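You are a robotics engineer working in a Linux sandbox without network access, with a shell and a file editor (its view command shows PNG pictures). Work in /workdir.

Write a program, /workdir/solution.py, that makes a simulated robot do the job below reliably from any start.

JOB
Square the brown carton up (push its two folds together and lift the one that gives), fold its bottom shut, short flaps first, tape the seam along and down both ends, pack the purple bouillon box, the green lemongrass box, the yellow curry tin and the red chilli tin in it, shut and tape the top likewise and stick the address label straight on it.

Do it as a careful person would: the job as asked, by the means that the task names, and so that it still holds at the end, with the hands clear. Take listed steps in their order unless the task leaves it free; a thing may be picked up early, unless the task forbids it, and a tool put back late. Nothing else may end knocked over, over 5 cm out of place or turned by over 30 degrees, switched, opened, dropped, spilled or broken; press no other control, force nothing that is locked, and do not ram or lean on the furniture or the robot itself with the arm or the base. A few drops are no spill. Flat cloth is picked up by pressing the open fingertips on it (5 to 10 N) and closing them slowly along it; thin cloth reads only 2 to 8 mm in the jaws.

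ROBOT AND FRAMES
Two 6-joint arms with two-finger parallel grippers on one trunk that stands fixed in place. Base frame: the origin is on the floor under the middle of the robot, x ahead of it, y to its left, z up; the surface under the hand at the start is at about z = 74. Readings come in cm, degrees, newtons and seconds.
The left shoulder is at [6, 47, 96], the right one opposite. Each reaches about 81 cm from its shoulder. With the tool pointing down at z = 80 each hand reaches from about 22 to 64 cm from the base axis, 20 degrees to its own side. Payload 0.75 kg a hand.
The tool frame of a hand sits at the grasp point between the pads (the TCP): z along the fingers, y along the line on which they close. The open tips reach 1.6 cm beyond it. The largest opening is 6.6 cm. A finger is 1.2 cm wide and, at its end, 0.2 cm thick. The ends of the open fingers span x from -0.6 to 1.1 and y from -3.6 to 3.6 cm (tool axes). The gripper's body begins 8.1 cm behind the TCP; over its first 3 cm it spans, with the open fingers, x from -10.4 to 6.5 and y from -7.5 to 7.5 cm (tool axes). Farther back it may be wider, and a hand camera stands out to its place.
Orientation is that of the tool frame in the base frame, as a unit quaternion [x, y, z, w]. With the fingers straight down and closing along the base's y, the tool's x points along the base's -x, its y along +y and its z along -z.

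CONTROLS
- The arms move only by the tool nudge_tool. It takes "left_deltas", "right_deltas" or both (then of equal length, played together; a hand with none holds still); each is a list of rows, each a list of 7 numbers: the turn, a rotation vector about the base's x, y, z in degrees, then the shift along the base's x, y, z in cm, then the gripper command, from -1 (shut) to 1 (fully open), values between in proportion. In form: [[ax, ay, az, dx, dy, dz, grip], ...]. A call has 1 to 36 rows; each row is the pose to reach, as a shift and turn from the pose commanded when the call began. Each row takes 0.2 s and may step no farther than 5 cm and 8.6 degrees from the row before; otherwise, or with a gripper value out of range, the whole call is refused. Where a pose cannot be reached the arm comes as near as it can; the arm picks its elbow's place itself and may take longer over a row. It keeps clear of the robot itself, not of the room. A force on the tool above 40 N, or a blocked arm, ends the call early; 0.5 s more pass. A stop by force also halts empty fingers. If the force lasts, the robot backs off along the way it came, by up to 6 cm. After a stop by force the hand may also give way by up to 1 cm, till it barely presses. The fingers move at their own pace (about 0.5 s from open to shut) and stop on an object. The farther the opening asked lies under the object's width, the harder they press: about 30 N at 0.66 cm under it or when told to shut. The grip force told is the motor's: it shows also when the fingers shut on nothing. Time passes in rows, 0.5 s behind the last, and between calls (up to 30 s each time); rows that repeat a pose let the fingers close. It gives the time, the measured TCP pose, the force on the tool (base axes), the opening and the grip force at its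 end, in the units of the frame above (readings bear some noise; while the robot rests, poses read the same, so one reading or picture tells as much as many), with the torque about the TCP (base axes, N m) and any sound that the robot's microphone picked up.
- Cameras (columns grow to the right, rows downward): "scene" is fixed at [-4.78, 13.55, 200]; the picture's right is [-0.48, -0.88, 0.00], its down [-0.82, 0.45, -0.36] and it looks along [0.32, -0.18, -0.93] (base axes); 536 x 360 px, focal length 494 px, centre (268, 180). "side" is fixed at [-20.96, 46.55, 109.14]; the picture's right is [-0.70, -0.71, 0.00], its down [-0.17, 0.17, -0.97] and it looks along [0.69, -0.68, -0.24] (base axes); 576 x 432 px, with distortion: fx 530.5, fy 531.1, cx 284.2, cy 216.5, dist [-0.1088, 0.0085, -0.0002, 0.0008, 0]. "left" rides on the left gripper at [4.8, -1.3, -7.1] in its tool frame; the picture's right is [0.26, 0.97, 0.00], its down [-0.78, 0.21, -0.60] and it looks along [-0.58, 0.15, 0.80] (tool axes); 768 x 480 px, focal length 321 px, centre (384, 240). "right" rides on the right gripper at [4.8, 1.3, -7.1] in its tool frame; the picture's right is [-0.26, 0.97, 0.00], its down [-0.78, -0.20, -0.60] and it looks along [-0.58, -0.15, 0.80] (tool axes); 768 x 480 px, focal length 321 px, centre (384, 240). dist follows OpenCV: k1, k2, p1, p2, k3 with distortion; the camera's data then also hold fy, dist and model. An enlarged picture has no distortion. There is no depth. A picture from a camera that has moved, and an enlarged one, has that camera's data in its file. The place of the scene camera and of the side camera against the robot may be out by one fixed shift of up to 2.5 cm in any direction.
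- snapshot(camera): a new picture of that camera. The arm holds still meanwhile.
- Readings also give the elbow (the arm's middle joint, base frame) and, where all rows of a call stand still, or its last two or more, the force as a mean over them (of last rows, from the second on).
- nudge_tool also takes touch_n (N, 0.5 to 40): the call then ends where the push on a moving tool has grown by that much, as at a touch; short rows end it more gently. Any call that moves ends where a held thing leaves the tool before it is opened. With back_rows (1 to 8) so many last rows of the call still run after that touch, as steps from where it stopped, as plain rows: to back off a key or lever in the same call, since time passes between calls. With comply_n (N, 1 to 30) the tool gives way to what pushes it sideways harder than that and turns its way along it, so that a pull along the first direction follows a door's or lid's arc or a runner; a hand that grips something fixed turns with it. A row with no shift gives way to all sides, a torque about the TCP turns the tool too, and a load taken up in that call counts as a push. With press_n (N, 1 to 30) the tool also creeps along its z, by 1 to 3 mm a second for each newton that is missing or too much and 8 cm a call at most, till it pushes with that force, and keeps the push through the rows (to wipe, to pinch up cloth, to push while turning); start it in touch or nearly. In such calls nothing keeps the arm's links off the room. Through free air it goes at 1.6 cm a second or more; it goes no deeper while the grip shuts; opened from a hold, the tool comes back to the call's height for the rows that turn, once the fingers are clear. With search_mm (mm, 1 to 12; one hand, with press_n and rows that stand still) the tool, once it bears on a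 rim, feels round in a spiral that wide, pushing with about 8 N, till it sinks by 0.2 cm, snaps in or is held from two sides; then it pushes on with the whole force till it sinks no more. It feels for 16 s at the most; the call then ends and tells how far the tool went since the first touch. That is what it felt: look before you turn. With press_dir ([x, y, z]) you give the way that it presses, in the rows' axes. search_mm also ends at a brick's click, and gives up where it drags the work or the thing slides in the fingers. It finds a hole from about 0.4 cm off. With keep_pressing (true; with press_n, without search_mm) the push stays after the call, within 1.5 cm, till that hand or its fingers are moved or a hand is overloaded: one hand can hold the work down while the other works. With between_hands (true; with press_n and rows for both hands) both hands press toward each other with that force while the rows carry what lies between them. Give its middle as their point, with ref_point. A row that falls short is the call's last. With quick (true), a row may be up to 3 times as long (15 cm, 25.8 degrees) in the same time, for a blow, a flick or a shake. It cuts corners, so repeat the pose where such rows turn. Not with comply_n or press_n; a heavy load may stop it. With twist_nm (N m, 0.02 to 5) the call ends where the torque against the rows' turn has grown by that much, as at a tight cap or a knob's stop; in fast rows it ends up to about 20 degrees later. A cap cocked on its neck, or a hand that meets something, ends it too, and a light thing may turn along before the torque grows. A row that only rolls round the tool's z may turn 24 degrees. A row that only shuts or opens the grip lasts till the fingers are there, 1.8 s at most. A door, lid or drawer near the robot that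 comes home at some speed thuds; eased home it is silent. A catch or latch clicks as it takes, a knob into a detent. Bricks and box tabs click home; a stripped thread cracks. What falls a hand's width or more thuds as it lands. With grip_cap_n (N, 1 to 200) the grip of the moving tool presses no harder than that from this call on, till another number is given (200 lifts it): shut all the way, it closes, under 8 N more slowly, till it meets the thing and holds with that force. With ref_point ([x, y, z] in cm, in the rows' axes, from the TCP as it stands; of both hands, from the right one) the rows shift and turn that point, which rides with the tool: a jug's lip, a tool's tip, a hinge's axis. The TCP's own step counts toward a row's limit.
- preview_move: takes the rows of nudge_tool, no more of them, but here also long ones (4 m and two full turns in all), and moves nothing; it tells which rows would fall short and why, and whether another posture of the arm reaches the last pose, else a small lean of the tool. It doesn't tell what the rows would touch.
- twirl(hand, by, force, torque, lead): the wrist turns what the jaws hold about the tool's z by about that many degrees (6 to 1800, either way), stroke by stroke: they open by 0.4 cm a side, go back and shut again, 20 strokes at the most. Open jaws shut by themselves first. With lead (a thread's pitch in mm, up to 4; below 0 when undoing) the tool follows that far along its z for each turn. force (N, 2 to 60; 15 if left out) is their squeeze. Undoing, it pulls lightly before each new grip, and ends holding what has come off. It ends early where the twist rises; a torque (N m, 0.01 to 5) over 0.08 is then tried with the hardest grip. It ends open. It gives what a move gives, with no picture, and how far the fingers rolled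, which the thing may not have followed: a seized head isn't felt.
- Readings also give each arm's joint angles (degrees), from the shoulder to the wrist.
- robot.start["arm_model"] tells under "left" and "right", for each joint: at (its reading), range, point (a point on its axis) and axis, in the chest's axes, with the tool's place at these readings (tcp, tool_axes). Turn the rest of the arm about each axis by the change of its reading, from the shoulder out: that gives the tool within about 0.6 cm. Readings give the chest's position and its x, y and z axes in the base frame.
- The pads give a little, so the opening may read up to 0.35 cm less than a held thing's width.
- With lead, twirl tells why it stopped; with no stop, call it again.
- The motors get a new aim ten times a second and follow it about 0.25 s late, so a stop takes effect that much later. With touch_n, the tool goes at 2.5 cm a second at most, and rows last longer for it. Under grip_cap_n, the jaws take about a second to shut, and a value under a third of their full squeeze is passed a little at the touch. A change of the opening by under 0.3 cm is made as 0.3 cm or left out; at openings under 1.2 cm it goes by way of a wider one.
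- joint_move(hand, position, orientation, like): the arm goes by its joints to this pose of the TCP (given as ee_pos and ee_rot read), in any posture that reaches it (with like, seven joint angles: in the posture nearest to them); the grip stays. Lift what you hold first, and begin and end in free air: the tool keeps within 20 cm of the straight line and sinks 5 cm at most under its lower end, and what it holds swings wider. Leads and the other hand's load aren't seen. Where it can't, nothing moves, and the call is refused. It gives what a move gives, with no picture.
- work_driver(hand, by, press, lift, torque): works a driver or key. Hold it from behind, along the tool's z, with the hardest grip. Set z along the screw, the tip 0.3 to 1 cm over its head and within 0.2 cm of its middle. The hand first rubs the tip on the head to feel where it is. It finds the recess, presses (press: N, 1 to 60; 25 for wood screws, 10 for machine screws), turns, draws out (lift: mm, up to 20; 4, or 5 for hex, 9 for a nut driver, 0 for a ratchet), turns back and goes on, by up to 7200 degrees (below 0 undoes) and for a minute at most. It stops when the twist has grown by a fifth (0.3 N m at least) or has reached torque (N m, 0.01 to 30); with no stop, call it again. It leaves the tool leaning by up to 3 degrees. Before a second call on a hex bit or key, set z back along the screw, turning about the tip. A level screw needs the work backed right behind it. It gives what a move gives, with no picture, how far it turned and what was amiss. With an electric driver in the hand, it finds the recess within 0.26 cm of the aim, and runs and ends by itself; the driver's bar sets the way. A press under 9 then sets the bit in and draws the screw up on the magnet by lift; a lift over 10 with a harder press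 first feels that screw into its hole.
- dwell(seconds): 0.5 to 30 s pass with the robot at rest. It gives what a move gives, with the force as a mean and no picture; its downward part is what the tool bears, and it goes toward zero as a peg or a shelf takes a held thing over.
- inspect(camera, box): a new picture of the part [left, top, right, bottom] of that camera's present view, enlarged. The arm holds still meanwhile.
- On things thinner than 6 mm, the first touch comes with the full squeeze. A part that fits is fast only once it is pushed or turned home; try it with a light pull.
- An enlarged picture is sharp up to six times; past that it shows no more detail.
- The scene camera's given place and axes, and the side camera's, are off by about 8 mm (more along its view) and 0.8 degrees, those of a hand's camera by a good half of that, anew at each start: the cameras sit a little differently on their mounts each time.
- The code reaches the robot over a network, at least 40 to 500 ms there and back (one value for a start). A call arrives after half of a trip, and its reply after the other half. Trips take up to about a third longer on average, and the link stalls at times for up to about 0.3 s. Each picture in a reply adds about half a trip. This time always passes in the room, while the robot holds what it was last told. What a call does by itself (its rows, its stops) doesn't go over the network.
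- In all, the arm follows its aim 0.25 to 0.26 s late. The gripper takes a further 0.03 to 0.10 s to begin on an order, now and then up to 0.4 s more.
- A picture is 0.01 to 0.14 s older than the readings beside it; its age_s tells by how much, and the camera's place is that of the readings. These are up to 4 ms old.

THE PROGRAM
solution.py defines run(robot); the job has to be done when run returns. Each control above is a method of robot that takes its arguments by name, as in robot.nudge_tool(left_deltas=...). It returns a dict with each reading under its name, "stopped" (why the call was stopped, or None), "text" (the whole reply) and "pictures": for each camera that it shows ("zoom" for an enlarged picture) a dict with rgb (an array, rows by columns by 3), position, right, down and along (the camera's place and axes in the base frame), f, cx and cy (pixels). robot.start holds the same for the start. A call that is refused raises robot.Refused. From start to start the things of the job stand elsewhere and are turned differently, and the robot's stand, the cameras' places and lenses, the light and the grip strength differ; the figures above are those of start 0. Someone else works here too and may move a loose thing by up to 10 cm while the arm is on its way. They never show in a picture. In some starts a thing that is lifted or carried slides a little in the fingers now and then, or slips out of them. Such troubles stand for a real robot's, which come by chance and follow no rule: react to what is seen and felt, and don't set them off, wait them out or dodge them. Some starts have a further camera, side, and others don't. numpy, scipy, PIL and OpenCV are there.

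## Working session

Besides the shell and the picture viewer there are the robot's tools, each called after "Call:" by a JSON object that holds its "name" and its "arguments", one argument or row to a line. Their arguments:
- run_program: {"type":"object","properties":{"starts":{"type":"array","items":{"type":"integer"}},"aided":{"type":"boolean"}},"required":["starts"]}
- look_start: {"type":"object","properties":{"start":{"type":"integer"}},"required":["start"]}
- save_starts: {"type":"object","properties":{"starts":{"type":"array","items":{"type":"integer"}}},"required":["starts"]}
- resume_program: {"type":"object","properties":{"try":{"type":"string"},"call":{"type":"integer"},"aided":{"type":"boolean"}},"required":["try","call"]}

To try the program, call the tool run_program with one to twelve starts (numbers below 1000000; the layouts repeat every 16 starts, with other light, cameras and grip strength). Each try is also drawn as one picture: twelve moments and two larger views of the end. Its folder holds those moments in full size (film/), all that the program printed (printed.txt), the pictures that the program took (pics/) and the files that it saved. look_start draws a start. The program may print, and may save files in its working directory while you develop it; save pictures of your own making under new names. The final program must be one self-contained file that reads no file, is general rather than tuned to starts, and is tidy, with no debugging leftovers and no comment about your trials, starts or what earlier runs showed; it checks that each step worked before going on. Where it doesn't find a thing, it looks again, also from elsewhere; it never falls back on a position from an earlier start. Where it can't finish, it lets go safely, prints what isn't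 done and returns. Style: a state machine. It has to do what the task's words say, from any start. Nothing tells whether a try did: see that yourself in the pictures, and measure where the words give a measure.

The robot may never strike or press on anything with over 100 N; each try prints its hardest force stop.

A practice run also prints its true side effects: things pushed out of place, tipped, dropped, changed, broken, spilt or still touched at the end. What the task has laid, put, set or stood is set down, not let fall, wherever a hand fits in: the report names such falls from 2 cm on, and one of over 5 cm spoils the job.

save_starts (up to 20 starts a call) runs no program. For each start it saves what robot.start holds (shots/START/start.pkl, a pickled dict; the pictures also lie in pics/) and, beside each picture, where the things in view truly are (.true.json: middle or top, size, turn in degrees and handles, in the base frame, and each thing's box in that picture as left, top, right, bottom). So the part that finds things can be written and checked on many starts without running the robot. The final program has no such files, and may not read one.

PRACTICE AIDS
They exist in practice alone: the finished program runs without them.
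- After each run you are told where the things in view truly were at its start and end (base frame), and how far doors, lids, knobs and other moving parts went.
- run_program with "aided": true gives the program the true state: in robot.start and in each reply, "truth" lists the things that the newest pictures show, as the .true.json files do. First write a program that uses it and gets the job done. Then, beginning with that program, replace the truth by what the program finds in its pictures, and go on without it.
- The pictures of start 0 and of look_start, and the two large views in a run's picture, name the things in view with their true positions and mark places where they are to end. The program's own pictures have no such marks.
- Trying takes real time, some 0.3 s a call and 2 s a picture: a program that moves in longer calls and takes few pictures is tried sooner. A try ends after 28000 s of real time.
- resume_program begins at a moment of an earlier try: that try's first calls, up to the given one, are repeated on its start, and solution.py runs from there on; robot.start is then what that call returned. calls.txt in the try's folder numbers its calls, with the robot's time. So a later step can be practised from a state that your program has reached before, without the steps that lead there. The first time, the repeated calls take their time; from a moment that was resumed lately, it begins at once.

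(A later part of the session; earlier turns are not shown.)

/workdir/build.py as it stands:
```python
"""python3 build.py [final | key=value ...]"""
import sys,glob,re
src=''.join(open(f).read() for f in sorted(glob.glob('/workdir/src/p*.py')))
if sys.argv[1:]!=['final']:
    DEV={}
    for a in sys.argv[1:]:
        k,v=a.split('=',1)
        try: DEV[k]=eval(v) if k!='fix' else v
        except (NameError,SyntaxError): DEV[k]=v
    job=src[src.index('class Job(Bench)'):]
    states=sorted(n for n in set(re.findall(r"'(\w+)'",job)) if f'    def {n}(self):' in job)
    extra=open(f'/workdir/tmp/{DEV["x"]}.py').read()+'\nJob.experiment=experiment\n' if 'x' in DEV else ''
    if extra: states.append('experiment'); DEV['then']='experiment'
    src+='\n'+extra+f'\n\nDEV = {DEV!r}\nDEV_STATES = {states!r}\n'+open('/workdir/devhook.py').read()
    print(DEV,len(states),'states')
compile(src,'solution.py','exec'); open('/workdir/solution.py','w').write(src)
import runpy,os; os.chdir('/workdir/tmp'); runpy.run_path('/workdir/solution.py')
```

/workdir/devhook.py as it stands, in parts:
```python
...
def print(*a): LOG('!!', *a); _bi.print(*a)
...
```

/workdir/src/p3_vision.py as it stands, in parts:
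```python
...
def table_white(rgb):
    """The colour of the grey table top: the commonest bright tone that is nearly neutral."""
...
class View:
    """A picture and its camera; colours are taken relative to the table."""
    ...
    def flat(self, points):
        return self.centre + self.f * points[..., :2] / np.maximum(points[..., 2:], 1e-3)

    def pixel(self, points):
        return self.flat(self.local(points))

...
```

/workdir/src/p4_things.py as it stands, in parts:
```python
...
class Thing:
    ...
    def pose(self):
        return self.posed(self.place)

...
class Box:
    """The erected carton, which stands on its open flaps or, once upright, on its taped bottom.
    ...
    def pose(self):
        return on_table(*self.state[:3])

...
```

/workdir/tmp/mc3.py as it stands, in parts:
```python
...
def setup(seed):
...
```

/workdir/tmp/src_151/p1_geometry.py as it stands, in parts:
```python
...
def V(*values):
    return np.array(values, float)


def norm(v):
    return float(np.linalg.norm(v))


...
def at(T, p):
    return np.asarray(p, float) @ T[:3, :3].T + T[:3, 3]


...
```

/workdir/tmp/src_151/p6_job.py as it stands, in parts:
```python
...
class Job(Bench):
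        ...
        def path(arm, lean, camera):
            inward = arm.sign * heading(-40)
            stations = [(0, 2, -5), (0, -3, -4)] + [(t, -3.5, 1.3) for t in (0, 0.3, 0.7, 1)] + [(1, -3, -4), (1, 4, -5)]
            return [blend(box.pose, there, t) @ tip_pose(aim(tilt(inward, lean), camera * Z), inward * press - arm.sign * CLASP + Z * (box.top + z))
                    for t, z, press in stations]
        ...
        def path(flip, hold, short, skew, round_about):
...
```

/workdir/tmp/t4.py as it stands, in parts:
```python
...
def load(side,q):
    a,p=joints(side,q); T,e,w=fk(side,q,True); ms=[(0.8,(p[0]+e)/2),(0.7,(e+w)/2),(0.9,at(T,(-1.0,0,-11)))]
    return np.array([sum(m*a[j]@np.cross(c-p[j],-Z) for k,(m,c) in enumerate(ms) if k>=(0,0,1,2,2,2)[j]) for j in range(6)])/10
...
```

Call:
{"name": "save_starts", "arguments": {
  "starts": [1120,1121,1122,1123,1124,1125,1126,1127,1128,1129,1130,1131,1132,1133,1134,1135,1136,1137,1138,1139]
}}

```text
shots/1120: start.pkl, pics/000_scene.true.json, pics/000_right.true.json, pics/000_left.true.json, pics/000_side.true.json
shots/1121: start.pkl, pics/000_scene.true.json, pics/000_right.true.json, pics/000_left.true.json, pics/000_side.true.json
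shots/1122: start.pkl, pics/000_scene.true.json, pics/000_right.true.json, pics/000_left.true.json, pics/000_side.true.json
shots/1123: start.pkl, pics/000_scene.true.json, pics/000_right.true.json, pics/000_left.true.json, pics/000_side.true.json
shots/1124: start.pkl, pics/000_scene.true.json, pics/000_right.true.json, pics/000_left.true.json, pics/000_side.true.json
shots/1125: start.pkl, pics/000_scene.true.json, pics/000_right.true.json, pics/000_left.true.json, pics/000_side.true.json
shots/1126: start.pkl, pics/000_scene.true.json, pics/000_right.true.json, pics/000_left.true.json, pics/000_side.true.json
shots/1127: start.pkl, pics/000_scene.true.json, pics/000_right.true.json, pics/000_left.true.json, pics/000_side.true.json
shots/1128: start.pkl, pics/000_scene.true.json, pics/000_right.true.json, pics/000_left.true.json, pics/000_side.true.json
shots/1129: start.pkl, pics/000_scene.true.json, pics/000_right.true.json, pics/000_left.true.json, pics/000_side.true.json
shots/1130: start.pkl, pics/000_scene.true.json, pics/000_right.true.json, pics/000_left.true.json, pics/000_side.true.json
shots/1131: start.pkl, pics/000_scene.true.json, pics/000_right.true.json, pics/000_left.true.json, pics/000_side.true.json
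shots/1132: start.pkl, pics/000_scene.true.json, pics/000_right.true.json, pics/000_left.true.json, pics/000_side.true.json
shots/1133: start.pkl, pics/000_scene.true.json, pics/000_right.true.json, pics/000_left.true.json, pics/000_side.true.json
shots/1134: start.pkl, pics/000_scene.true.json, pics/000_right.true.json, pics/000_left.true.json, pics/000_side.true.json
shots/1135: start.pkl, pics/000_scene.true.json, pics/000_right.true.json, pics/000_left.true.json, pics/000_side.true.json
shots/1136: start.pkl, pics/000_scene.true.json, pics/000_right.true.json, pics/000_left.true.json, pics/000_side.true.json
shots/1137: start.pkl, pics/000_scene.true.json, pics/000_right.true.json, pics/000_left.true.json, pics/000_side.true.json
shots/1138: start.pkl, pics/000_scene.true.json, pics/000_right.true.json, pics/000_left.true.json, pics/000_side.true.json
shots/1139: start.pkl, pics/000_scene.true.json, pics/000_right.true.json, pics/000_left.true.json, pics/000_side.true.json
```

```bash
cd /workdir; cat > tmp/ext.py <<'EOF'
"""extreme starts among shots/"""
import sys; sys.path[:0]=['/workdir','/workdir/tmp']
from mc3 import *
rows={}
for d in sorted(glob.glob('shots/1???')):
    s=int(d[6:]); st=pickle.load(open(d+'/start.pkl','rb')); P=st['pictures']
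    J,_,_=setup(s); w={k:table_white(P[k]['rgb']) for k in ('scene','left','right')}
    v=View(P['scene'],w['scene'])
    def m(Q):
        uv=v.pixel(np.reshape(Q,(-1,3))); return float(np.minimum(uv,v.size-uv).min()/(v.f/130))
    B=Box(J.work,90,False); ray=v.camera[:3,3]-B.pose[:3,3]
    def noise(k):
        g=P[k]['rgb'].astype(np.float32).mean(2); return float(np.median(np.abs(g-cv2.blur(g,(3,3))))/w[k].mean()*100)
    r=dict(gun=m(J.gun.points),label=m(J.label.points),flat=m(J.flat.points),box=m(B.points),goods=min(m(g.points) for g in J.goods),
        hang=m(at(B.pose,[(17,0,22),(24,0,34)])),obl=-np.degrees(np.arctan2(norm(ray[:2]),ray[2])),res=v.f/norm(ray),
        dark=w['scene'].mean(),bright=-w['scene'].mean(),cast=-norm(np.diff(np.log(w['scene'])))*100,noise=-noise('scene'),
        hdark=min(w['left'].mean(),w['right'].mean()),hbright=-max(w['left'].mean(),w['right'].mean()),hnoise=-max(noise('left'),noise('right')),
        hcast=-100*max(norm(np.diff(np.log(w[k]))) for k in('left','right')),lowhand=min(st['left_ee_pos'][2],st['right_ee_pos'][2]),
        close=norm(V(*st['left_ee_pos'])-st['right_ee_pos']))
    rows[s]=r
for k in r:
    o=sorted(rows,key=lambda s:rows[s][k]); print(k,[(s,round(float(rows[s][k]),1)) for s in o[:5]],'median',round(float(rows[o[len(o)//2]][k]),1))
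EOF
PYTHONPATH=.:$PYTHONPATH python3 tmp/ext.py
```

```text
gun [(1117, -19.0), (1129, -16.0), (1086, -12.3), (1054, -11.8), (1022, -10.4)] median 21.7
label [(1108, -1.3), (1039, -0.5), (1132, 0.9), (1001, 3.1), (1119, 5.0)] median 26.4
flat [(1022, -0.5), (1070, -0.2), (1054, -0.1), (1042, 0.9), (1025, 1.0)] median 27.9
box [(1080, 5.5), (1000, 8.1), (1017, 16.1), (1048, 17.1), (1098, 17.3)] median 27.3
goods [(1095, 7.2), (1051, 9.1), (1010, 9.7), (1108, 10.1), (1118, 10.5)] median 29.0
hang [(1080, -17.7), (1016, -1.5), (1064, 0.9), (1089, 1.4), (1076, 1.6)] median 16.7
obl [(1051, -26.7), (1080, -25.2), (1014, -25.1), (1027, -24.4), (1091, -23.5)] median -16.2
res [(1071, 2.7), (1059, 2.9), (1076, 2.9), (1087, 3.0), (1036, 3.0)] median 3.8
dark [(1064, 130.7), (1096, 132.3), (1069, 132.7), (1130, 133.0), (1022, 134.0)] median 158.2
bright [(1132, -211.0), (1000, -204.3), (1137, -203.7), (1040, -203.0), (1019, -201.7)] median -158.0
cast [(1095, -15.6), (1045, -14.8), (1096, -13.0), (1007, -12.2), (1136, -12.1)] median -4.1
noise [(1097, -1.2), (1111, -1.2), (1005, -1.2), (1023, -1.1), (1047, -1.1)] median -0.6
hdark [(1053, 127.0), (1018, 128.0), (1071, 129.3), (1014, 132.0), (1034, 132.0)] median 155.3
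hbright [(1137, -226.7), (1019, -219.7), (1002, -214.7), (1100, -213.7), (1112, -212.0)] median -171.0
hnoise [(1034, -1.2), (1080, -1.1), (1012, -1.0), (1041, -1.0), (1117, -0.9)] median -0.6
hcast [(1133, -33.8), (1051, -31.4), (1082, -26.3), (1069, -22.2), (1081, -17.2)] median -6.0
lowhand [(1076, 94.8), (1086, 94.9), (1130, 96.9), (1018, 97.0), (1021, 97.1)] median 100.3
close [(1074, 18.8), (1033, 22.3), (1125, 22.5), (1131, 23.2), (1138, 23.3)] median 31.1
```

```bash
cd /workdir; python3 build.py troubles=12
```

```text
{'troubles': 12} 20 states
```

Call:
{"name": "run_program", "arguments": {
  "starts": [1080,1108,1071,1132,1137,1095,1051,1133,1117,1074,1000,1064],
  "aided": true
}}

```text
start 1080: the program ran to its end; ended at 1127 s after 758 calls; force stops 0; side effects: none; picture: runs/161_start1080/film.png
truly, at the start (base frame, cm): brown carton middle [43.1, -2.4, 74.2], turned -76.0 degrees; purple bouillon box middle [36.5, 14.4, 75.6], turned 177.0 degrees; brown carton inside top [38.8, -3.4, 81.8], turned -76.0 degrees; green lemongrass box middle [39.8, 23.9, 75.7], turned 159.0 degrees; yellow curry tin middle [52.4, 16.5, 75.9], turned -108.0 degrees; red chilli tin middle [52.5, 27.1, 75.8], turned 156.0 degrees; address label middle [62.8, 21.5, 81.5], turned -105.0 degrees; brown carton left bottom flap middle [34.1, -1.0, 74.8], turned to 0.0 degrees (shut 90.0, open 0.0); brown carton front bottom flap middle [34.5, -4.5, 74.2], turned to 0.0 degrees (shut 90.0, open 0.0); brown carton back bottom flap middle [38.0, -19.0, 75.1], turned to 0.0 degrees (shut 90.0, open 0.0); brown carton left wall middle [42.3, 1.0, 74.8], turned to 2.0 degrees (shut 90.0, open 0.0); brown carton back wall middle [46.6, -17.0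, 75.1], turned to 178.0 degrees (shut 90.0, open 0.0); brown carton right bottom flap middle [39.2, -22.4, 74.4], turned to -0.0 degrees (shut 90.0, open 0.0); brown carton right wall middle [47.5, -20.4, 74.4], turned to 2.0 degrees (shut 90.0, open 0.0); brown carton left top flap middle [50.6, 3.0, 74.8], turned to 0.0 degrees (shut 90.0, open 0.0); blue toothpick holder middle [36.2, 43.5, 76.9], turned -90.0 degrees
truly, at the end (base frame, cm): brown carton middle [46.7, -9.0, 79.2], turned -43.0 degrees; purple bouillon box middle [45.0, -12.1, 76.3], turned 130.0 degrees; brown carton inside top [41.5, -14.7, 74.8], turned -43.0 degrees; green lemongrass box middle [39.5, -17.6, 76.4], turned 135.0 degrees; yellow curry tin middle [45.1, -11.3, 79.8], turned -32.0 degrees; red chilli tin middle [39.3, -17.5, 79.9], turned -124.0 degrees; address label middle [44.6, -13.2, 84.5], turned -132.0 degrees; green dip pot middle [36.2, 67.2, 75.8], turned -90.0 degrees; yellow dip pot middle [36.2, 58.5, 75.8], turned -90.0 degrees; broth cup lid middle [43.4, 63.0, 75.4], turned -90.0 degrees; white salt shaker middle [43.4, 54.0, 76.8], turned -90.0 degrees; small sherry glass middle [36.2, 50.5, 76.8], turned -90.0 degrees; thumb nut middle [39.1, -51.3, 74.6], turned -90.0 degrees; black pepper shaker middle [43.4, 46.5, 76.8], turned -90.0 degrees; blue toothpick holder middle [36.2, 43.5, 76.9], turned -90.0 degrees; black support ring middle [60.1, -69.5, 74.5], turned -90.0 degrees
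truly, parts that move: brown carton left bottom flap turns from 90 (shut) to 0 (open) degrees: 0 at the start, 0 to 153.6 on the way, 89.7 at the end; brown carton front bottom flap turns from 90 (shut) to 0 (open) degrees: 0 at the start, -0.7 to 90.4 on the way, 90 at the end; brown carton back bottom flap turns from 90 (shut) to 0 (open) degrees: 0 at the start, -25.4 to 90.5 on the way, 90 at the end; brown carton left wall turns from 90 (shut) to 0 (open) degrees: 2 at the start, 2 to 135 on the way, 87.5 at the end; brown carton back wall turns from 90 (shut) to 0 (open) degrees: 178 at the start, 45 to 178 on the way, 92.5 at the end; brown carton right bottom flap turns from 90 (shut) to 0 (open) degrees: -0 at the start, -0.4 to 156.7 on the way, 89.7 at the end; brown carton right wall turns from 90 (shut) to 0 (open) degrees: 2 at the start, 2 to 135 on the way, 87.5 at the end; brown carton left top flap turns from 90 (shut) to 0 (open) degrees: 0 at the start, 0 to 149.7 on the way, 90.4 at the end
pack: the green lemongrass box is not where it was
The carton is packed, taped and labelled.

start 1108: the program ran to its end; ended at 1206 s after 767 calls; force stops 0; side effects: none; picture: runs/161_start1108/film.png
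truly, at the start (base frame, cm): brown carton middle [38.2, -7.2, 74.2], turned -80.0 degrees; purple bouillon box middle [37.1, 15.9, 75.6], turned -93.0 degrees; brown carton inside top [33.8, -8.0, 81.8], turned -80.0 degrees; green lemongrass box middle [35.2, 26.6, 75.7], turned -9.0 degrees; yellow curry tin middle [47.3, 11.6, 75.9], turned 154.0 degrees; red chilli tin middle [47.1, 21.9, 75.8], turned 43.0 degrees; address label middle [57.5, 16.6, 81.5], turned -80.0 degrees; brown carton front bottom flap middle [29.4, -8.8, 74.2], turned to 0.0 degrees (shut 90.0, open 0.0); brown carton left bottom flap middle [29.2, -5.3, 74.8], turned to 0.0 degrees (shut 90.0, open 0.0); brown carton left wall middle [37.5, -3.8, 74.8], turned to 2.0 degrees (shut 90.0, open 0.0); brown carton back bottom flap middle [32.1, -23.6, 75.1], turned to 0.0 degrees (shut 90.0, open 0.0); brown carton back wall middle [40.8, -22.0, 75.1], turned to 178.0 degrees (shut 90.0, open 0.0); brown carton left top flap middle [45.9, -2.3, 74.8], turned to 0.0 degrees (shut 90.0, open 0.0); brown carton front top flap middle [46.9, -5.7, 74.2], turned to 0.0 degrees (shut 90.0, open 0.0); brown carton back top flap middle [49.6, -20.4, 75.1], turned to 0.0 degrees (shut 90.0, open 0.0); blue toothpick holder middle [31.2, 38.5, 76.9], turned -90.0 degrees
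truly, at the end (base frame, cm): brown carton middle [47.0, -8.8, 79.2], turned -44.0 degrees; purple bouillon box middle [44.8, -11.7, 76.3], turned -40.0 degrees; brown carton inside top [41.6, -14.3, 74.8], turned -44.0 degrees; green lemongrass box middle [39.5, -17.0, 76.4], turned 137.0 degrees; yellow curry tin middle [45.2, -11.0, 79.8], turned -123.0 degrees; red chilli tin middle [39.4, -16.9, 79.9], turned 121.0 degrees; address label middle [44.7, -12.4, 84.5], turned -136.0 degrees; wooden leg middle [41.1, -69.4, 78.0], turned -90.0 degrees; wooden leg middle [41.1, -63.8, 78.0], turned -90.0 degrees; wooden leg middle [41.1, -75.0, 78.0], turned -90.0 degrees; green dip pot middle [31.2, 62.2, 75.8], turned -90.0 degrees; wooden leg middle [41.1, -58.2, 78.0], turned -90.0 degrees; thumb nut middle [34.1, -67.5, 74.6], turned -90.0 degrees; snuffer lid middle [32.1, -75.4, 75.1], turned -90.0 degrees; thumb nut middle [34.1, -61.9, 74.6], turned -90.0 degrees; broth cup lid middle [38.4, 58.0, 75.4], turned -90.0 degrees
truly, parts that move: brown carton front bottom flap turns from 90 (shut) to 0 (open) degrees: 0 at the start, -1.5 to 90.4 on the way, 90 at the end; brown carton left bottom flap turns from 90 (shut) to 0 (open) degrees: 0 at the start, 0 to 154.2 on the way, 89.7 at the end; brown carton left wall turns from 90 (shut) to 0 (open) degrees: 2 at the start, 2 to 135 on the way, 87.5 at the end; brown carton back bottom flap turns from 90 (shut) to 0 (open) degrees: 0 at the start, -29.2 to 90.5 on the way, 90 at the end; brown carton back wall turns from 90 (shut) to 0 (open) degrees: 178 at the start, 45 to 178 on the way, 92.5 at the end; brown carton left top flap turns from 90 (shut) to 0 (open) degrees: 0 at the start, 0 to 153.6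 on the way, 91.6 at the end; brown carton front top flap turns from 90 (shut) to 0 (open) degrees: 0 at the start, -55.2 to 90.4 on the way, 90.4 at the end; brown carton back top flap turns from 90 (shut) to 0 (open) degrees: 0 at the start, -53.8 to 90.4 on the way, 90.2 at the end
pack: the purple bouillon box is not where it was
The carton is packed, taped and labelled.

start 1071: the program ran to its end; ended at 1020 s after 702 calls; force stops 0; side effects: none; picture: runs/161_start1071/film.png
truly, at the start (base frame, cm): brown carton middle [45.5, -8.9, 74.2], turned -102.0 degrees; purple bouillon box middle [31.0, 7.4, 75.6], turned 2.0 degrees; brown carton inside top [41.2, -8.0, 81.8], turned -102.0 degrees; green lemongrass box middle [35.3, 17.6, 75.7], turned 170.0 degrees; yellow curry tin middle [47.6, 11.3, 75.9], turned 104.0 degrees; red chilli tin middle [47.9, 21.3, 75.8], turned 159.0 degrees; address label middle [58.3, 16.7, 81.5], turned -80.0 degrees; black pepper shaker middle [33.4, 36.5, 76.8], turned -90.0 degrees; blue toothpick holder middle [26.2, 33.5, 76.9], turned -90.0 degrees; brown carton back bottom flap middle [33.8, -21.8, 75.1], turned to 0.0 degrees (shut 90.0, open 0.0); label feeder middle [60.9, 17.1, 77.7], turned -80.0 degrees; brown carton front bottom flap middle [36.8, -7.2, 74.2], turned to 0.0 degrees (shut 90.0, open 0.0); brown carton left bottom flap middle [37.9, -3.8, 74.8], turned to 0.0 degrees (shut 90.0, open 0.0); brown carton right bottom flap middle [33.5, -25.4, 74.4], turned to -0.0 degrees (shut 90.0, open 0.0); brown carton back wall middle [42.5, -23.6, 75.1], turned to 178.0 degrees (shut 90.0, open 0.0); small sherry glass middle [26.2, 40.5, 76.8], turned -90.0 degrees
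truly, at the end (base frame, cm): brown carton middle [47.2, -8.1, 79.2], turned -45.0 degrees; purple bouillon box middle [44.4, -11.7, 76.3], turned -42.0 degrees; brown carton inside top [41.7, -13.5, 74.8], turned -45.0 degrees; green lemongrass box middle [39.1, -16.5, 76.4], turned -44.0 degrees; yellow curry tin middle [45.4, -10.2, 79.8], turned 176.0 degrees; red chilli tin middle [39.3, -15.8, 79.9], turned -124.0 degrees; address label middle [44.4, -11.9, 84.6], turned -136.0 degrees; wooden leg middle [36.1, -68.8, 78.0], turned -90.0 degrees; wooden leg middle [36.1, -74.4, 78.0], turned -90.0 degrees; wooden leg middle [36.1, -63.2, 78.0], turned -90.0 degrees; wooden leg middle [36.1, -80.0, 78.0], turned -90.0 degrees; thumb nut middle [29.1, -66.9, 74.6], turned -90.0 degrees; thumb nut middle [29.1, -72.5, 74.6], turned -90.0 degrees; thumb nut middle [29.1, -61.3, 74.6], turned -90.0 degrees; green dip pot middle [26.2, 57.2, 75.8], turned -90.0 degrees; snuffer lid middle [27.1, -80.4, 75.1], turned -90.0 degrees
truly, parts that move: brown carton back bottom flap turns from 90 (shut) to 0 (open) degrees: 0 at the start, -27.5 to 90.4 on the way, 90 at the end; brown carton front bottom flap turns from 90 (shut) to 0 (open) degrees: 0 at the start, 0 to 90.3 on the way, 90 at the end; brown carton left bottom flap turns from 90 (shut) to 0 (open) degrees: 0 at the start, 0 to 149.6 on the way, 89.7 at the end; brown carton right bottom flap turns from 90 (shut) to 0 (open) degrees: -0 at the start, -0.1 to 155 on the way, 89.7 at the end; brown carton back wall turns from 90 (shut) to 0 (open) degrees: 178 at the start, 45 to 178 on the way, 92.5 at the end; brown carton left wall turns from 90 (shut) to 0 (open) degrees: 2 at the start, 2 to 135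 on the way, 87.5 at the end; brown carton left top flap turns from 90 (shut) to 0 (open) degrees: 0 at the start, 0 to 151.3 on the way, 90.7 at the end; brown carton front top flap turns from 90 (shut) to 0 (open) degrees: 0 at the start, -53 to 90.4 on the way, 90.4 at the end
The carton is packed, taped and labelled.

start 1132: the program ran to its end; ended at 1304 s after 753 calls; force stops 0; side effects: none; picture: runs/161_start1132/film.png
truly, at the start (base frame, cm): brown carton middle [44.7, -16.9, 74.2], turned -100.0 degrees; purple bouillon box middle [27.9, 3.5, 75.6], turned -11.0 degrees; brown carton inside top [40.3, -16.2, 81.8], turned -100.0 degrees; green lemongrass box middle [28.2, 14.9, 75.7], turned -58.0 degrees; yellow curry tin middle [42.8, 2.9, 75.9], turned -108.0 degrees; red chilli tin middle [41.8, 12.6, 75.8], turned 168.0 degrees; address label middle [52.9, 11.5, 81.5], turned -93.0 degrees; brown carton left bottom flap middle [36.9, -12.1, 74.8], turned to 0.0 degrees (shut 90.0, open 0.0); brown carton front bottom flap middle [35.9, -15.5, 74.2], turned to 0.0 degrees (shut 90.0, open 0.0); brown carton back bottom flap middle [33.4, -30.3, 75.1], turned to 0.0 degrees (shut 90.0, open 0.0); brown carton left wall middle [45.2, -13.5, 74.8], turned to 2.0 degrees (shut 90.0, open 0.0); brown carton right bottom flap middle [33.2, -33.8, 74.4], turned to -0.0 degrees (shut 90.0, open 0.0); brown carton back wall middle [42.2, -31.7, 75.1], turned to 178.0 degrees (shut 90.0, open 0.0); blue toothpick holder middle [26.2, 28.5, 76.9], turned -90.0 degrees; black pepper shaker middle [33.4, 31.5, 76.8], turned -90.0 degrees; brown carton left top flap middle [53.6, -14.9, 74.8], turned to 0.0 degrees (shut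 90.0, open 0.0)
truly, at the end (base frame, cm): brown carton middle [46.7, -8.3, 79.2], turned -44.0 degrees; purple bouillon box middle [44.1, -11.9, 76.3], turned 135.0 degrees; brown carton inside top [41.3, -13.8, 74.8], turned -44.0 degrees; green lemongrass box middle [39.4, -17.3, 76.4], turned 135.0 degrees; yellow curry tin middle [44.8, -11.0, 79.8], turned -19.0 degrees; red chilli tin middle [39.7, -16.9, 79.9], turned 61.0 degrees; address label middle [44.1, -11.9, 84.5], turned -133.0 degrees; wooden leg middle [36.1, -68.2, 78.0], turned -90.0 degrees; wooden leg middle [36.1, -73.8, 78.0], turned -90.0 degrees; wooden leg middle [36.1, -79.4, 78.0], turned -90.0 degrees; thumb nut middle [29.1, -66.3, 74.6], turned -90.0 degrees; thumb nut middle [29.1, -71.9, 74.6], turned -90.0 degrees; wooden leg middle [36.1, -85.0, 78.0], turned -90.0 degrees; thumb nut middle [29.1, -77.5, 74.6], turned -90.0 degrees; snuffer lid middle [27.1, -85.4, 75.1], turned -90.0 degrees; steel drip dish middle [49.6, -68.5, 75.0], turned -90.0 degrees
truly, parts that move: brown carton left bottom flap turns from 90 (shut) to 0 (open) degrees: 0 at the start, 0 to 153.4 on the way, 89.7 at the end; brown carton front bottom flap turns from 90 (shut) to 0 (open) degrees: 0 at the start, -1.4 to 90.3 on the way, 90 at the end; brown carton back bottom flap turns from 90 (shut) to 0 (open) degrees: 0 at the start, -21.6 to 90.5 on the way, 90 at the end; brown carton left wall turns from 90 (shut) to 0 (open) degrees: 2 at the start, 2 to 135 on the way, 87.5 at the end; brown carton right bottom flap turns from 90 (shut) to 0 (open) degrees: -0 at the start, -0.7 to 156.5 on the way, 89.7 at the end; brown carton back wall turns from 90 (shut) to 0 (open) degrees: 178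 at the start, 45 to 178 on the way, 92.5 at the end; brown carton left top flap turns from 90 (shut) to 0 (open) degrees: 0 at the start, 0 to 154.8 on the way, 92.4 at the end; brown carton front top flap turns from 90 (shut) to 0 (open) degrees: 0 at the start, -53 to 90.4 on the way, 90.4 at the end
The carton is packed, taped and labelled.

start 1137: the program ran to its end; ended at 985 s after 707 calls; force stops 0; side effects: none; picture: runs/161_start1137/film.png
truly, at the start (base frame, cm): brown carton middle [32.5, -17.5, 74.2], turned -98.0 degrees; purple bouillon box middle [30.4, 2.6, 75.6], turned 13.0 degrees; brown carton inside top [28.1, -16.9, 81.8], turned -98.0 degrees; green lemongrass box middle [33.7, 12.2, 75.7], turned -3.0 degrees; yellow curry tin middle [43.0, 2.7, 75.9], turned -91.0 degrees; red chilli tin middle [45.0, 14.2, 75.8], turned 139.0 degrees; address label middle [57.8, 9.5, 81.5], turned -85.0 degrees; brown carton back wall middle [30.5, -32.3, 75.1], turned to 178.0 degrees (shut 90.0, open 0.0); brown carton back top flap middle [39.3, -33.5, 75.1], turned to 0.0 degrees (shut 90.0, open 0.0); brown carton left wall middle [33.0, -14.0, 74.8], turned to 2.0 degrees (shut 90.0, open 0.0); brown carton front top flap middle [41.3, -18.7, 74.2], turned to 0.0 degrees (shut 90.0, open 0.0); brown carton left top flap middle [41.4, -15.1, 74.8], turned to 0.0 degrees (shut 90.0, open 0.0); brown carton right wall middle [30.0, -35.8, 74.4], turned to 2.0 degrees (shut 90.0, open 0.0); brown carton back bottom flap middle [21.7, -31.1, 75.1], turned to 0.0 degrees (shut 90.0, open 0.0); brown carton right top flap middle [38.4, -36.9, 74.4], turned to -0.0 degrees (shut 90.0, open 0.0); brown carton front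 bottom flap middle [23.7, -16.2, 74.2], turned to 0.0 degrees (shut 90.0, open 0.0)
truly, at the end (base frame, cm): brown carton middle [46.7, -8.0, 79.2], turned -44.0 degrees; purple bouillon box middle [44.7, -10.9, 76.3], turned 130.0 degrees; brown carton inside top [41.3, -13.5, 74.8], turned -44.0 degrees; green lemongrass box middle [39.1, -16.1, 76.4], turned -44.0 degrees; yellow curry tin middle [44.6, -9.9, 79.8], turned 82.0 degrees; red chilli tin middle [39.2, -16.3, 79.9], turned 31.0 degrees; address label middle [43.8, -11.6, 84.5], turned -134.0 degrees; wooden leg middle [36.1, -68.2, 78.0], turned -90.0 degrees; wooden leg middle [36.1, -73.8, 78.0], turned -90.0 degrees; wooden leg middle [36.1, -79.4, 78.0], turned -90.0 degrees; thumb nut middle [29.1, -66.3, 74.6], turned -90.0 degrees; thumb nut middle [29.1, -71.9, 74.6], turned -90.0 degrees; wooden leg middle [36.1, -85.0, 78.0], turned -90.0 degrees; thumb nut middle [29.1, -77.5, 74.6], turned -90.0 degrees; green dip pot middle [26.2, 52.2, 75.8], turned -90.0 degrees; steel drip dish middle [49.6, -68.5, 75.0], turned -90.0 degrees
truly, parts that move: brown carton back wall turns from 90 (shut) to 0 (open) degrees: 178 at the start, 45 to 178 on the way, 92.5 at the end; brown carton back top flap turns from 90 (shut) to 0 (open) degrees: 0 at the start, -54.1 to 90.4 on the way, 90.3 at the end; brown carton left wall turns from 90 (shut) to 0 (open) degrees: 2 at the start, 2 to 135 on the way, 87.5 at the end; brown carton front top flap turns from 90 (shut) to 0 (open) degrees: 0 at the start, -53.5 to 90.4 on the way, 90.4 at the end; brown carton left top flap turns from 90 (shut) to 0 (open) degrees: 0 at the start, 0 to 152.4 on the way, 92 at the end; brown carton right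 wall turns from 90 (shut) to 0 (open) degrees: 2 at the start, 2 to 89.2 on the way, 87.5 at the end; brown carton back bottom flap turns from 90 (shut) to 0 (open) degrees: 0 at the start, -29.2 to 90.4 on the way, 90 at the end; brown carton right top flap turns from 90 (shut) to 0 (open) degrees: -0 at the start, -0 to 156 on the way, 93.6 at the end
The carton is packed, taped and labelled.

start 1095: the program ran to its end; ended at 1350 s after 1055 calls; force stops 0; side effects: none; picture: runs/161_start1095/film.png
truly, at the start (base frame, cm): brown carton middle [49.2, -17.8, 74.2], turned -107.0 degrees; purple bouillon box middle [26.9, -7.8, 75.6], turned 107.0 degrees; brown carton inside top [45.0, -16.5, 81.8], turned -107.0 degrees; green lemongrass box middle [26.4, 12.0, 75.7], turned -57.0 degrees; yellow curry tin middle [42.3, 2.2, 75.9], turned -106.0 degrees; red chilli tin middle [44.3, 13.0, 75.8], turned 22.0 degrees; address label middle [55.7, 8.0, 81.5], turned -66.0 degrees; brown carton back bottom flap middle [36.3, -29.5, 75.1], turned to 0.0 degrees (shut 90.0, open 0.0); brown carton back wall middle [44.8, -32.1, 75.1], turned to 178.0 degrees (shut 90.0, open 0.0); brown carton right bottom flap middle [35.6, -32.9, 74.4], turned to -0.0 degrees (shut 90.0, open 0.0); brown carton back top flap middle [53.3, -34.7, 75.1], turned to 0.0 degrees (shut 90.0, open 0.0); brown carton front bottom flap middle [40.8, -15.1, 74.2], turned to 0.0 degrees (shut 90.0, open 0.0); brown carton left bottom flap middle [42.2, -11.9, 74.8], turned to 0.0 degrees (shut 90.0, open 0.0); brown carton left wall middle [50.3, -14.4, 74.8], turned to 2.0 degrees (shut 90.0, open 0.0); brown carton front top flap middle [57.7, -20.4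, 74.2], turned to 0.0 degrees (shut 90.0, open 0.0); red tape gun middle [41.7, -51.1, 76.9], turned -4.0 degrees
truly, at the end (base frame, cm): brown carton middle [51.2, -12.0, 79.2], turned -49.0 degrees; purple bouillon box middle [48.5, -14.7, 76.3], turned 135.0 degrees; brown carton inside top [45.3, -17.0, 74.8], turned -49.0 degrees; green lemongrass box middle [42.9, -19.2, 76.4], turned -50.0 degrees; yellow curry tin middle [49.5, -14.3, 79.8], turned -39.0 degrees; red chilli tin middle [43.6, -19.3, 79.9], turned -90.0 degrees; address label middle [47.9, -15.4, 84.6], turned -140.0 degrees; wooden leg middle [36.1, -68.2, 78.0], turned -90.0 degrees; wooden leg middle [36.1, -73.8, 78.0], turned -90.0 degrees; wooden leg middle [36.1, -79.4, 78.0], turned -90.0 degrees; thumb nut middle [29.1, -71.9, 74.6], turned -90.0 degrees; thumb nut middle [29.1, -66.3, 74.6], turned -90.0 degrees; wooden leg middle [36.1, -85.0, 78.0], turned -90.0 degrees; thumb nut middle [29.1, -77.5, 74.6], turned -90.0 degrees; snuffer lid middle [27.1, -85.4, 75.1], turned -90.0 degrees; steel drip dish middle [49.6, -68.5, 75.0], turned -90.0 degrees
truly, parts that move: brown carton back bottom flap turns from 90 (shut) to 0 (open) degrees: 0 at the start, -27.8 to 90.4 on the way, 90 at the end; brown carton back wall turns from 90 (shut) to 0 (open) degrees: 178 at the start, 45 to 178 on the way, 92.5 at the end; brown carton right bottom flap turns from 90 (shut) to 0 (open) degrees: -0 at the start, -0.1 to 156.4 on the way, 89.7 at the end; brown carton back top flap turns from 90 (shut) to 0 (open) degrees: 0 at the start, -53.6 to 90.4 on the way, 90.3 at the end; brown carton front bottom flap turns from 90 (shut) to 0 (open) degrees: 0 at the start, -1.5 to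 90.3 on the way, 90 at the end; brown carton left bottom flap turns from 90 (shut) to 0 (open) degrees: 0 at the start, 0 to 160.7 on the way, 89.7 at the end; brown carton left wall turns from 90 (shut) to 0 (open) degrees: 2 at the start, 2 to 135 on the way, 87.5 at the end; brown carton front top flap turns from 90 (shut) to 0 (open) degrees: 0 at the start, -54.4 to 90.4 on the way, 90.4 at the end
make_room: the carton did not follow the hand
make_room: the carton did not follow the hand
make_room: the carton did not follow the hand
pack: the purple bouillon box is not where it was
pack: no free way for the right arm
pack: no free way for the right arm
The carton is packed, taped and labelled.

start 1051: the program ran to its end; ended at 987 s after 732 calls; force stops 0; side effects: none; picture: runs/161_start1051/film.png
truly, at the start (base frame, cm): brown carton middle [36.9, -10.5, 74.2], turned -75.0 degrees; purple bouillon box middle [36.1, 9.2, 75.6], turned -2.0 degrees; brown carton inside top [32.5, -11.6, 81.8], turned -75.0 degrees; green lemongrass box middle [32.8, 19.5, 75.7], turned -74.0 degrees; yellow curry tin middle [52.4, 10.1, 75.9], turned -25.0 degrees; red chilli tin middle [51.6, 21.8, 75.8], turned 17.0 degrees; address label middle [63.4, 15.3, 81.5], turned -101.0 degrees; brown carton left wall middle [36.0, -7.1, 74.8], turned to 2.0 degrees (shut 90.0, open 0.0); brown carton left bottom flap middle [27.8, -9.2, 74.8], turned to 0.0 degrees (shut 90.0, open 0.0); brown carton front bottom flap middle [28.3, -12.7, 74.2], turned to 0.0 degrees (shut 90.0, open 0.0); brown carton left top flap middle [44.2, -4.9, 74.8], turned to 0.0 degrees (shut 90.0, open 0.0); brown carton front top flap middle [45.5, -8.2,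 74.2], turned to 0.0 degrees (shut 90.0, open 0.0); green dip pot middle [31.2, 57.2, 75.8], turned -90.0 degrees; brown carton back wall middle [40.7, -25.0, 75.1], turned to 178.0 degrees (shut 90.0, open 0.0); brown carton back bottom flap middle [32.1, -27.2, 75.1], turned to 0.0 degrees (shut 90.0, open 0.0); brown carton back top flap middle [49.3, -22.7, 75.1], turned to 0.0 degrees (shut 90.0, open 0.0)
truly, at the end (base frame, cm): brown carton middle [46.4, -7.5, 79.2], turned -45.0 degrees; purple bouillon box middle [44.2, -10.3, 76.3], turned -50.0 degrees; brown carton inside top [41.0, -13.0, 74.8], turned -45.0 degrees; green lemongrass box middle [39.2, -16.2, 76.4], turned 135.0 degrees; yellow curry tin middle [44.0, -10.6, 79.8], turned 52.0 degrees; red chilli tin middle [38.7, -16.1, 79.9], turned -91.0 degrees; address label middle [43.9, -11.1, 84.5], turned -134.0 degrees; wooden leg middle [41.1, -68.8, 78.0], turned -90.0 degrees; wooden leg middle [41.1, -74.4, 78.0], turned -90.0 degrees; wooden leg middle [41.1, -63.2, 78.0], turned -90.0 degrees; wooden leg middle [41.1, -80.0, 78.0], turned -90.0 degrees; thumb nut middle [34.1, -66.9, 74.6], turned -90.0 degrees; thumb nut middle [34.1, -72.5, 74.6], turned -90.0 degrees; thumb nut middle [34.1, -61.3, 74.6], turned -90.0 degrees; green dip pot middle [31.2, 57.2, 75.8], turned -90.0 degrees; snuffer lid middle [32.1, -80.4, 75.1], turned -90.0 degrees
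truly, parts that move: brown carton left wall turns from 90 (shut) to 0 (open) degrees: 2 at the start, 2 to 135 on the way, 87.5 at the end; brown carton left bottom flap turns from 90 (shut) to 0 (open) degrees: 0 at the start, 0 to 153.9 on the way, 89.7 at the end; brown carton front bottom flap turns from 90 (shut) to 0 (open) degrees: 0 at the start, -1.3 to 90.3 on the way, 90 at the end; brown carton left top flap turns from 90 (shut) to 0 (open) degrees: 0 at the start, 0 to 154.7 on the way, 92.3 at the end; brown carton front top flap turns from 90 (shut) to 0 (open) degrees: 0 at the start, -51.7 to 90.4 on the way, 90.4 at the end; brown carton back wall turns from 90 (shut) to 0 (open) degrees: 178 at the start, 45 to 178 on the way, 92.5 at the end; brown carton back bottom flap turns from 90 (shut) to 0 (open) degrees: 0 at the start, -28.6 to 90.4 on the way, 90 at the end; brown carton back top flap turns from 90 (shut) to 0 (open) degrees: 0 at the start, -53.7 to 90.4 on the way, 90.2 at the end
The carton is packed, taped and labelled.

start 1133: the program ran to its end; ended at 1054 s after 724 calls; force stops 0; side effects: none; picture: runs/161_start1133/film.png
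truly, at the start (base frame, cm): purple bouillon box middle [33.8, -0.9, 75.6], turned 157.0 degrees; brown carton inside top [38.3, -24.2, 81.8], turned -82.0 degrees; green lemongrass box middle [32.9, 10.7, 75.7], turned -48.0 degrees; yellow curry tin middle [44.5, -6.1, 75.9], turned -116.0 degrees; red chilli tin middle [52.9, 10.4, 75.8], turned -53.0 degrees; address label middle [61.4, 6.8, 81.5], turned -93.0 degrees; brown carton left wall middle [42.2, -20.1, 74.8], turned to 2.0 degrees (shut 90.0, open 0.0); brown carton left bottom flap middle [33.8, -21.4, 74.8], turned to 0.0 degrees (shut 90.0, open 0.0); brown carton front bottom flap middle [33.9, -24.9, 74.2], turned to 0.0 degrees (shut 90.0, open 0.0); brown carton left top flap middle [50.6, -18.9, 74.8], turned to 0.0 degrees (shut 90.0, open 0.0); brown carton back wall middle [44.9, -38.4, 75.1], turned to 178.0 degrees (shut 90.0, open 0.0); brown carton front top flap middle [51.5, -22.3, 74.2], turned to 0.0 degrees (shut 90.0, open 0.0); brown carton back bottom flap middle [36.1, -39.7, 75.1], turned to 0.0 degrees (shut 90.0, open 0.0); green dip pot middle [31.2, 47.2, 75.8], turned -90.0 degrees; brown carton back top flap middle [53.7, -37.1, 75.1], turned to 0.0 degrees (shut 90.0, open 0.0); brown carton right wall middle [45.4, -41.9, 74.4], turned to 2.0 degrees (shut 90.0, open 0.0)
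truly, at the end (base frame, cm): brown carton middle [45.9, -9.6, 79.2], turned -48.0 degrees; purple bouillon box middle [42.8, -13.6, 76.3], turned -47.0 degrees; brown carton inside top [40.2, -14.7, 74.8], turned -48.0 degrees; green lemongrass box middle [54.0, -30.2, 75.7], turned -135.0 degrees; yellow curry tin middle [30.1, 1.1, 75.9], turned -117.0 degrees; red chilli tin middle [52.9, 10.4, 75.8], turned -53.0 degrees; address label middle [61.4, 6.8, 81.5], turned -93.0 degrees; wooden leg middle [41.1, -73.2, 78.0], turned -90.0 degrees; wooden leg middle [41.1, -78.8, 78.0], turned -90.0 degrees; wooden leg middle [41.1, -84.4, 78.0], turned -90.0 degrees; thumb nut middle [34.1, -82.5, 74.6], turned -90.0 degrees; wooden leg middle [41.1, -90.0, 78.0], turned -90.0 degrees; snuffer lid middle [32.1, -90.4, 75.1], turned -90.0 degrees; green dip pot middle [31.2, 47.2, 75.8], turned -90.0 degrees; steel drip dish middle [54.6, -73.5, 75.0], turned -90.0 degrees; red tape gun middle [54.9, -59.1, 76.9], turned 6.0 degrees
truly, parts that move: brown carton left wall turns from 90 (shut) to 0 (open) degrees: 2 at the start, 2 to 135 on the way, 87.4 at the end; brown carton left bottom flap turns from 90 (shut) to 0 (open) degrees: 0 at the start, 0 to 153.8 on the way, 90 at the end; brown carton front bottom flap turns from 90 (shut) to 0 (open) degrees: 0 at the start, -1.3 to 90.4 on the way, 90.2 at the end; brown carton left top flap turns from 90 (shut) to 0 (open) degrees: 0 at the start, 0 to 0 on the way, 0 at the end; brown carton back wall turns from 90 (shut) to 0 (open) degrees: 178 at the start, 45 to 178 on the way, 92.6 at the end; brown carton front top flap turns from 90 (shut) to 0 (open) degrees: 0 at the start, -52 to 8.7 on the way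, -24.6 at the end; brown carton back bottom flap turns from 90 (shut) to 0 (open) degrees: 0 at the start, -27.9 to 90.5 on the way, 90.3 at the end; brown carton back top flap turns from 90 (shut) to 0 (open) degrees: 0 at the start, -53.8 to 1.5 on the way, -21.8 at the end
pack: did not find the green lemongrass box
pack: did not find the green lemongrass box
pack: did not find the green lemongrass box
pack: did not find the green lemongrass box
pack: did not find the green lemongrass box
pack: did not find the green lemongrass box
Not done: pack the goods, fold its top, tape its top, stick the label on.

start 1117: the program ran to its end; ended at 988 s after 628 calls; force stops 0; side effects: none; picture: runs/161_start1117/film.png
truly, at the start (base frame, cm): brown carton middle [42.7, -23.6, 74.2], turned -82.0 degrees; purple bouillon box middle [33.8, -0.9, 75.6], turned 157.0 degrees; brown carton inside top [38.3, -24.2, 81.8], turned -82.0 degrees; green lemongrass box middle [32.9, 10.7, 75.7], turned -48.0 degrees; yellow curry tin middle [44.5, -6.1, 75.9], turned -116.0 degrees; red chilli tin middle [52.9, 10.4, 75.8], turned -53.0 degrees; address label middle [61.4, 6.8, 81.5], turned -93.0 degrees; blue toothpick holder middle [31.2, 23.5, 76.9], turned -90.0 degrees; brown carton left bottom flap middle [33.8, -21.4, 74.8], turned to 0.0 degrees (shut 90.0, open 0.0); brown carton left wall middle [42.2, -20.1, 74.8], turned to 2.0 degrees (shut 90.0, open 0.0); brown carton front bottom flap middle [33.9, -24.9, 74.2], turned to 0.0 degrees (shut 90.0, open 0.0); black pepper shaker middle [38.4, 26.5, 76.8], turned -90.0 degrees; brown carton left top flap middle [50.6, -18.9, 74.8], turned to 0.0 degrees (shut 90.0, open 0.0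); brown carton front top flap middle [51.5, -22.3, 74.2], turned to 0.0 degrees (shut 90.0, open 0.0); small sherry glass middle [31.2, 30.5, 76.8], turned -90.0 degrees; brown carton back bottom flap middle [36.1, -39.7, 75.1], turned to 0.0 degrees (shut 90.0, open 0.0)
truly, at the end (base frame, cm): brown carton middle [45.8, -9.3, 79.2], turned -47.0 degrees; purple bouillon box middle [43.5, 7.3, 75.6], turned 90.0 degrees; brown carton inside top [40.2, -14.5, 74.8], turned -47.0 degrees; green lemongrass box middle [32.9, 10.7, 75.7], turned -48.0 degrees; yellow curry tin middle [30.2, 0.9, 75.9], turned -116.0 degrees; red chilli tin middle [52.9, 10.4, 75.8], turned -53.0 degrees; address label middle [61.4, 6.8, 81.5], turned -93.0 degrees; wooden leg middle [41.1, -73.2, 78.0], turned -90.0 degrees; wooden leg middle [41.1, -78.8, 78.0], turned -90.0 degrees; thumb nut middle [34.1, -71.3, 74.6], turned -90.0 degrees; thumb nut middle [34.1, -76.9, 74.6], turned -90.0 degrees; wooden leg middle [41.1, -84.4, 78.0], turned -90.0 degrees; thumb nut middle [34.1, -82.5, 74.6], turned -90.0 degrees; wooden leg middle [41.1, -90.0, 78.0], turned -90.0 degrees; green dip pot middle [31.2, 47.2, 75.8], turned -90.0 degrees; snuffer lid middle [32.1, -90.4, 75.1], turned -90.0 degrees
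truly, parts that move: brown carton left bottom flap turns from 90 (shut) to 0 (open) degrees: 0 at the start, 0 to 151.2 on the way, 91.3 at the end; brown carton left wall turns from 90 (shut) to 0 (open) degrees: 2 at the start, 2 to 135 on the way, 87.4 at the end; brown carton front bottom flap turns from 90 (shut) to 0 (open) degrees: 0 at the start, -0.2 to 90.4 on the way, 90.2 at the end; brown carton left top flap turns from 90 (shut) to 0 (open) degrees: 0 at the start, 0 to 0 on the way, -0 at the end; brown carton front top flap turns from 90 (shut) to 0 (open) degrees: 0 at the start, -53.1 to 10.7 on the way, -24.6 at the end; brown carton back bottom flap turns from 90 (shut) to 0 (open) degrees: 0 at the start, -27.4 to 90.5 on the way, 90.4 at the end; brown carton back wall turns from 90 (shut) to 0 (open) degrees: 178 at the start, 45 to 178 on the way, 92.6 at the end; brown carton right bottom flap turns from 90 (shut) to 0 (open) degrees: -0 at the start, -0.1 to 157.5 on the way, 94.5 at the end
stand_up: the back flap is not between the fingers
pack: did not find the purple bouillon box
pack: did not find the purple bouillon box
pack: did not find the purple bouillon box
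pack: did not find the purple bouillon box
pack: did not find the purple bouillon box
pack: did not find the purple bouillon box
Not done: pack the goods, fold its top, tape its top, stick the label on.

start 1074: the program ran to its end; ended at 1100 s after 723 calls; force stops 0; side effects: none; picture: runs/161_start1074/film.png
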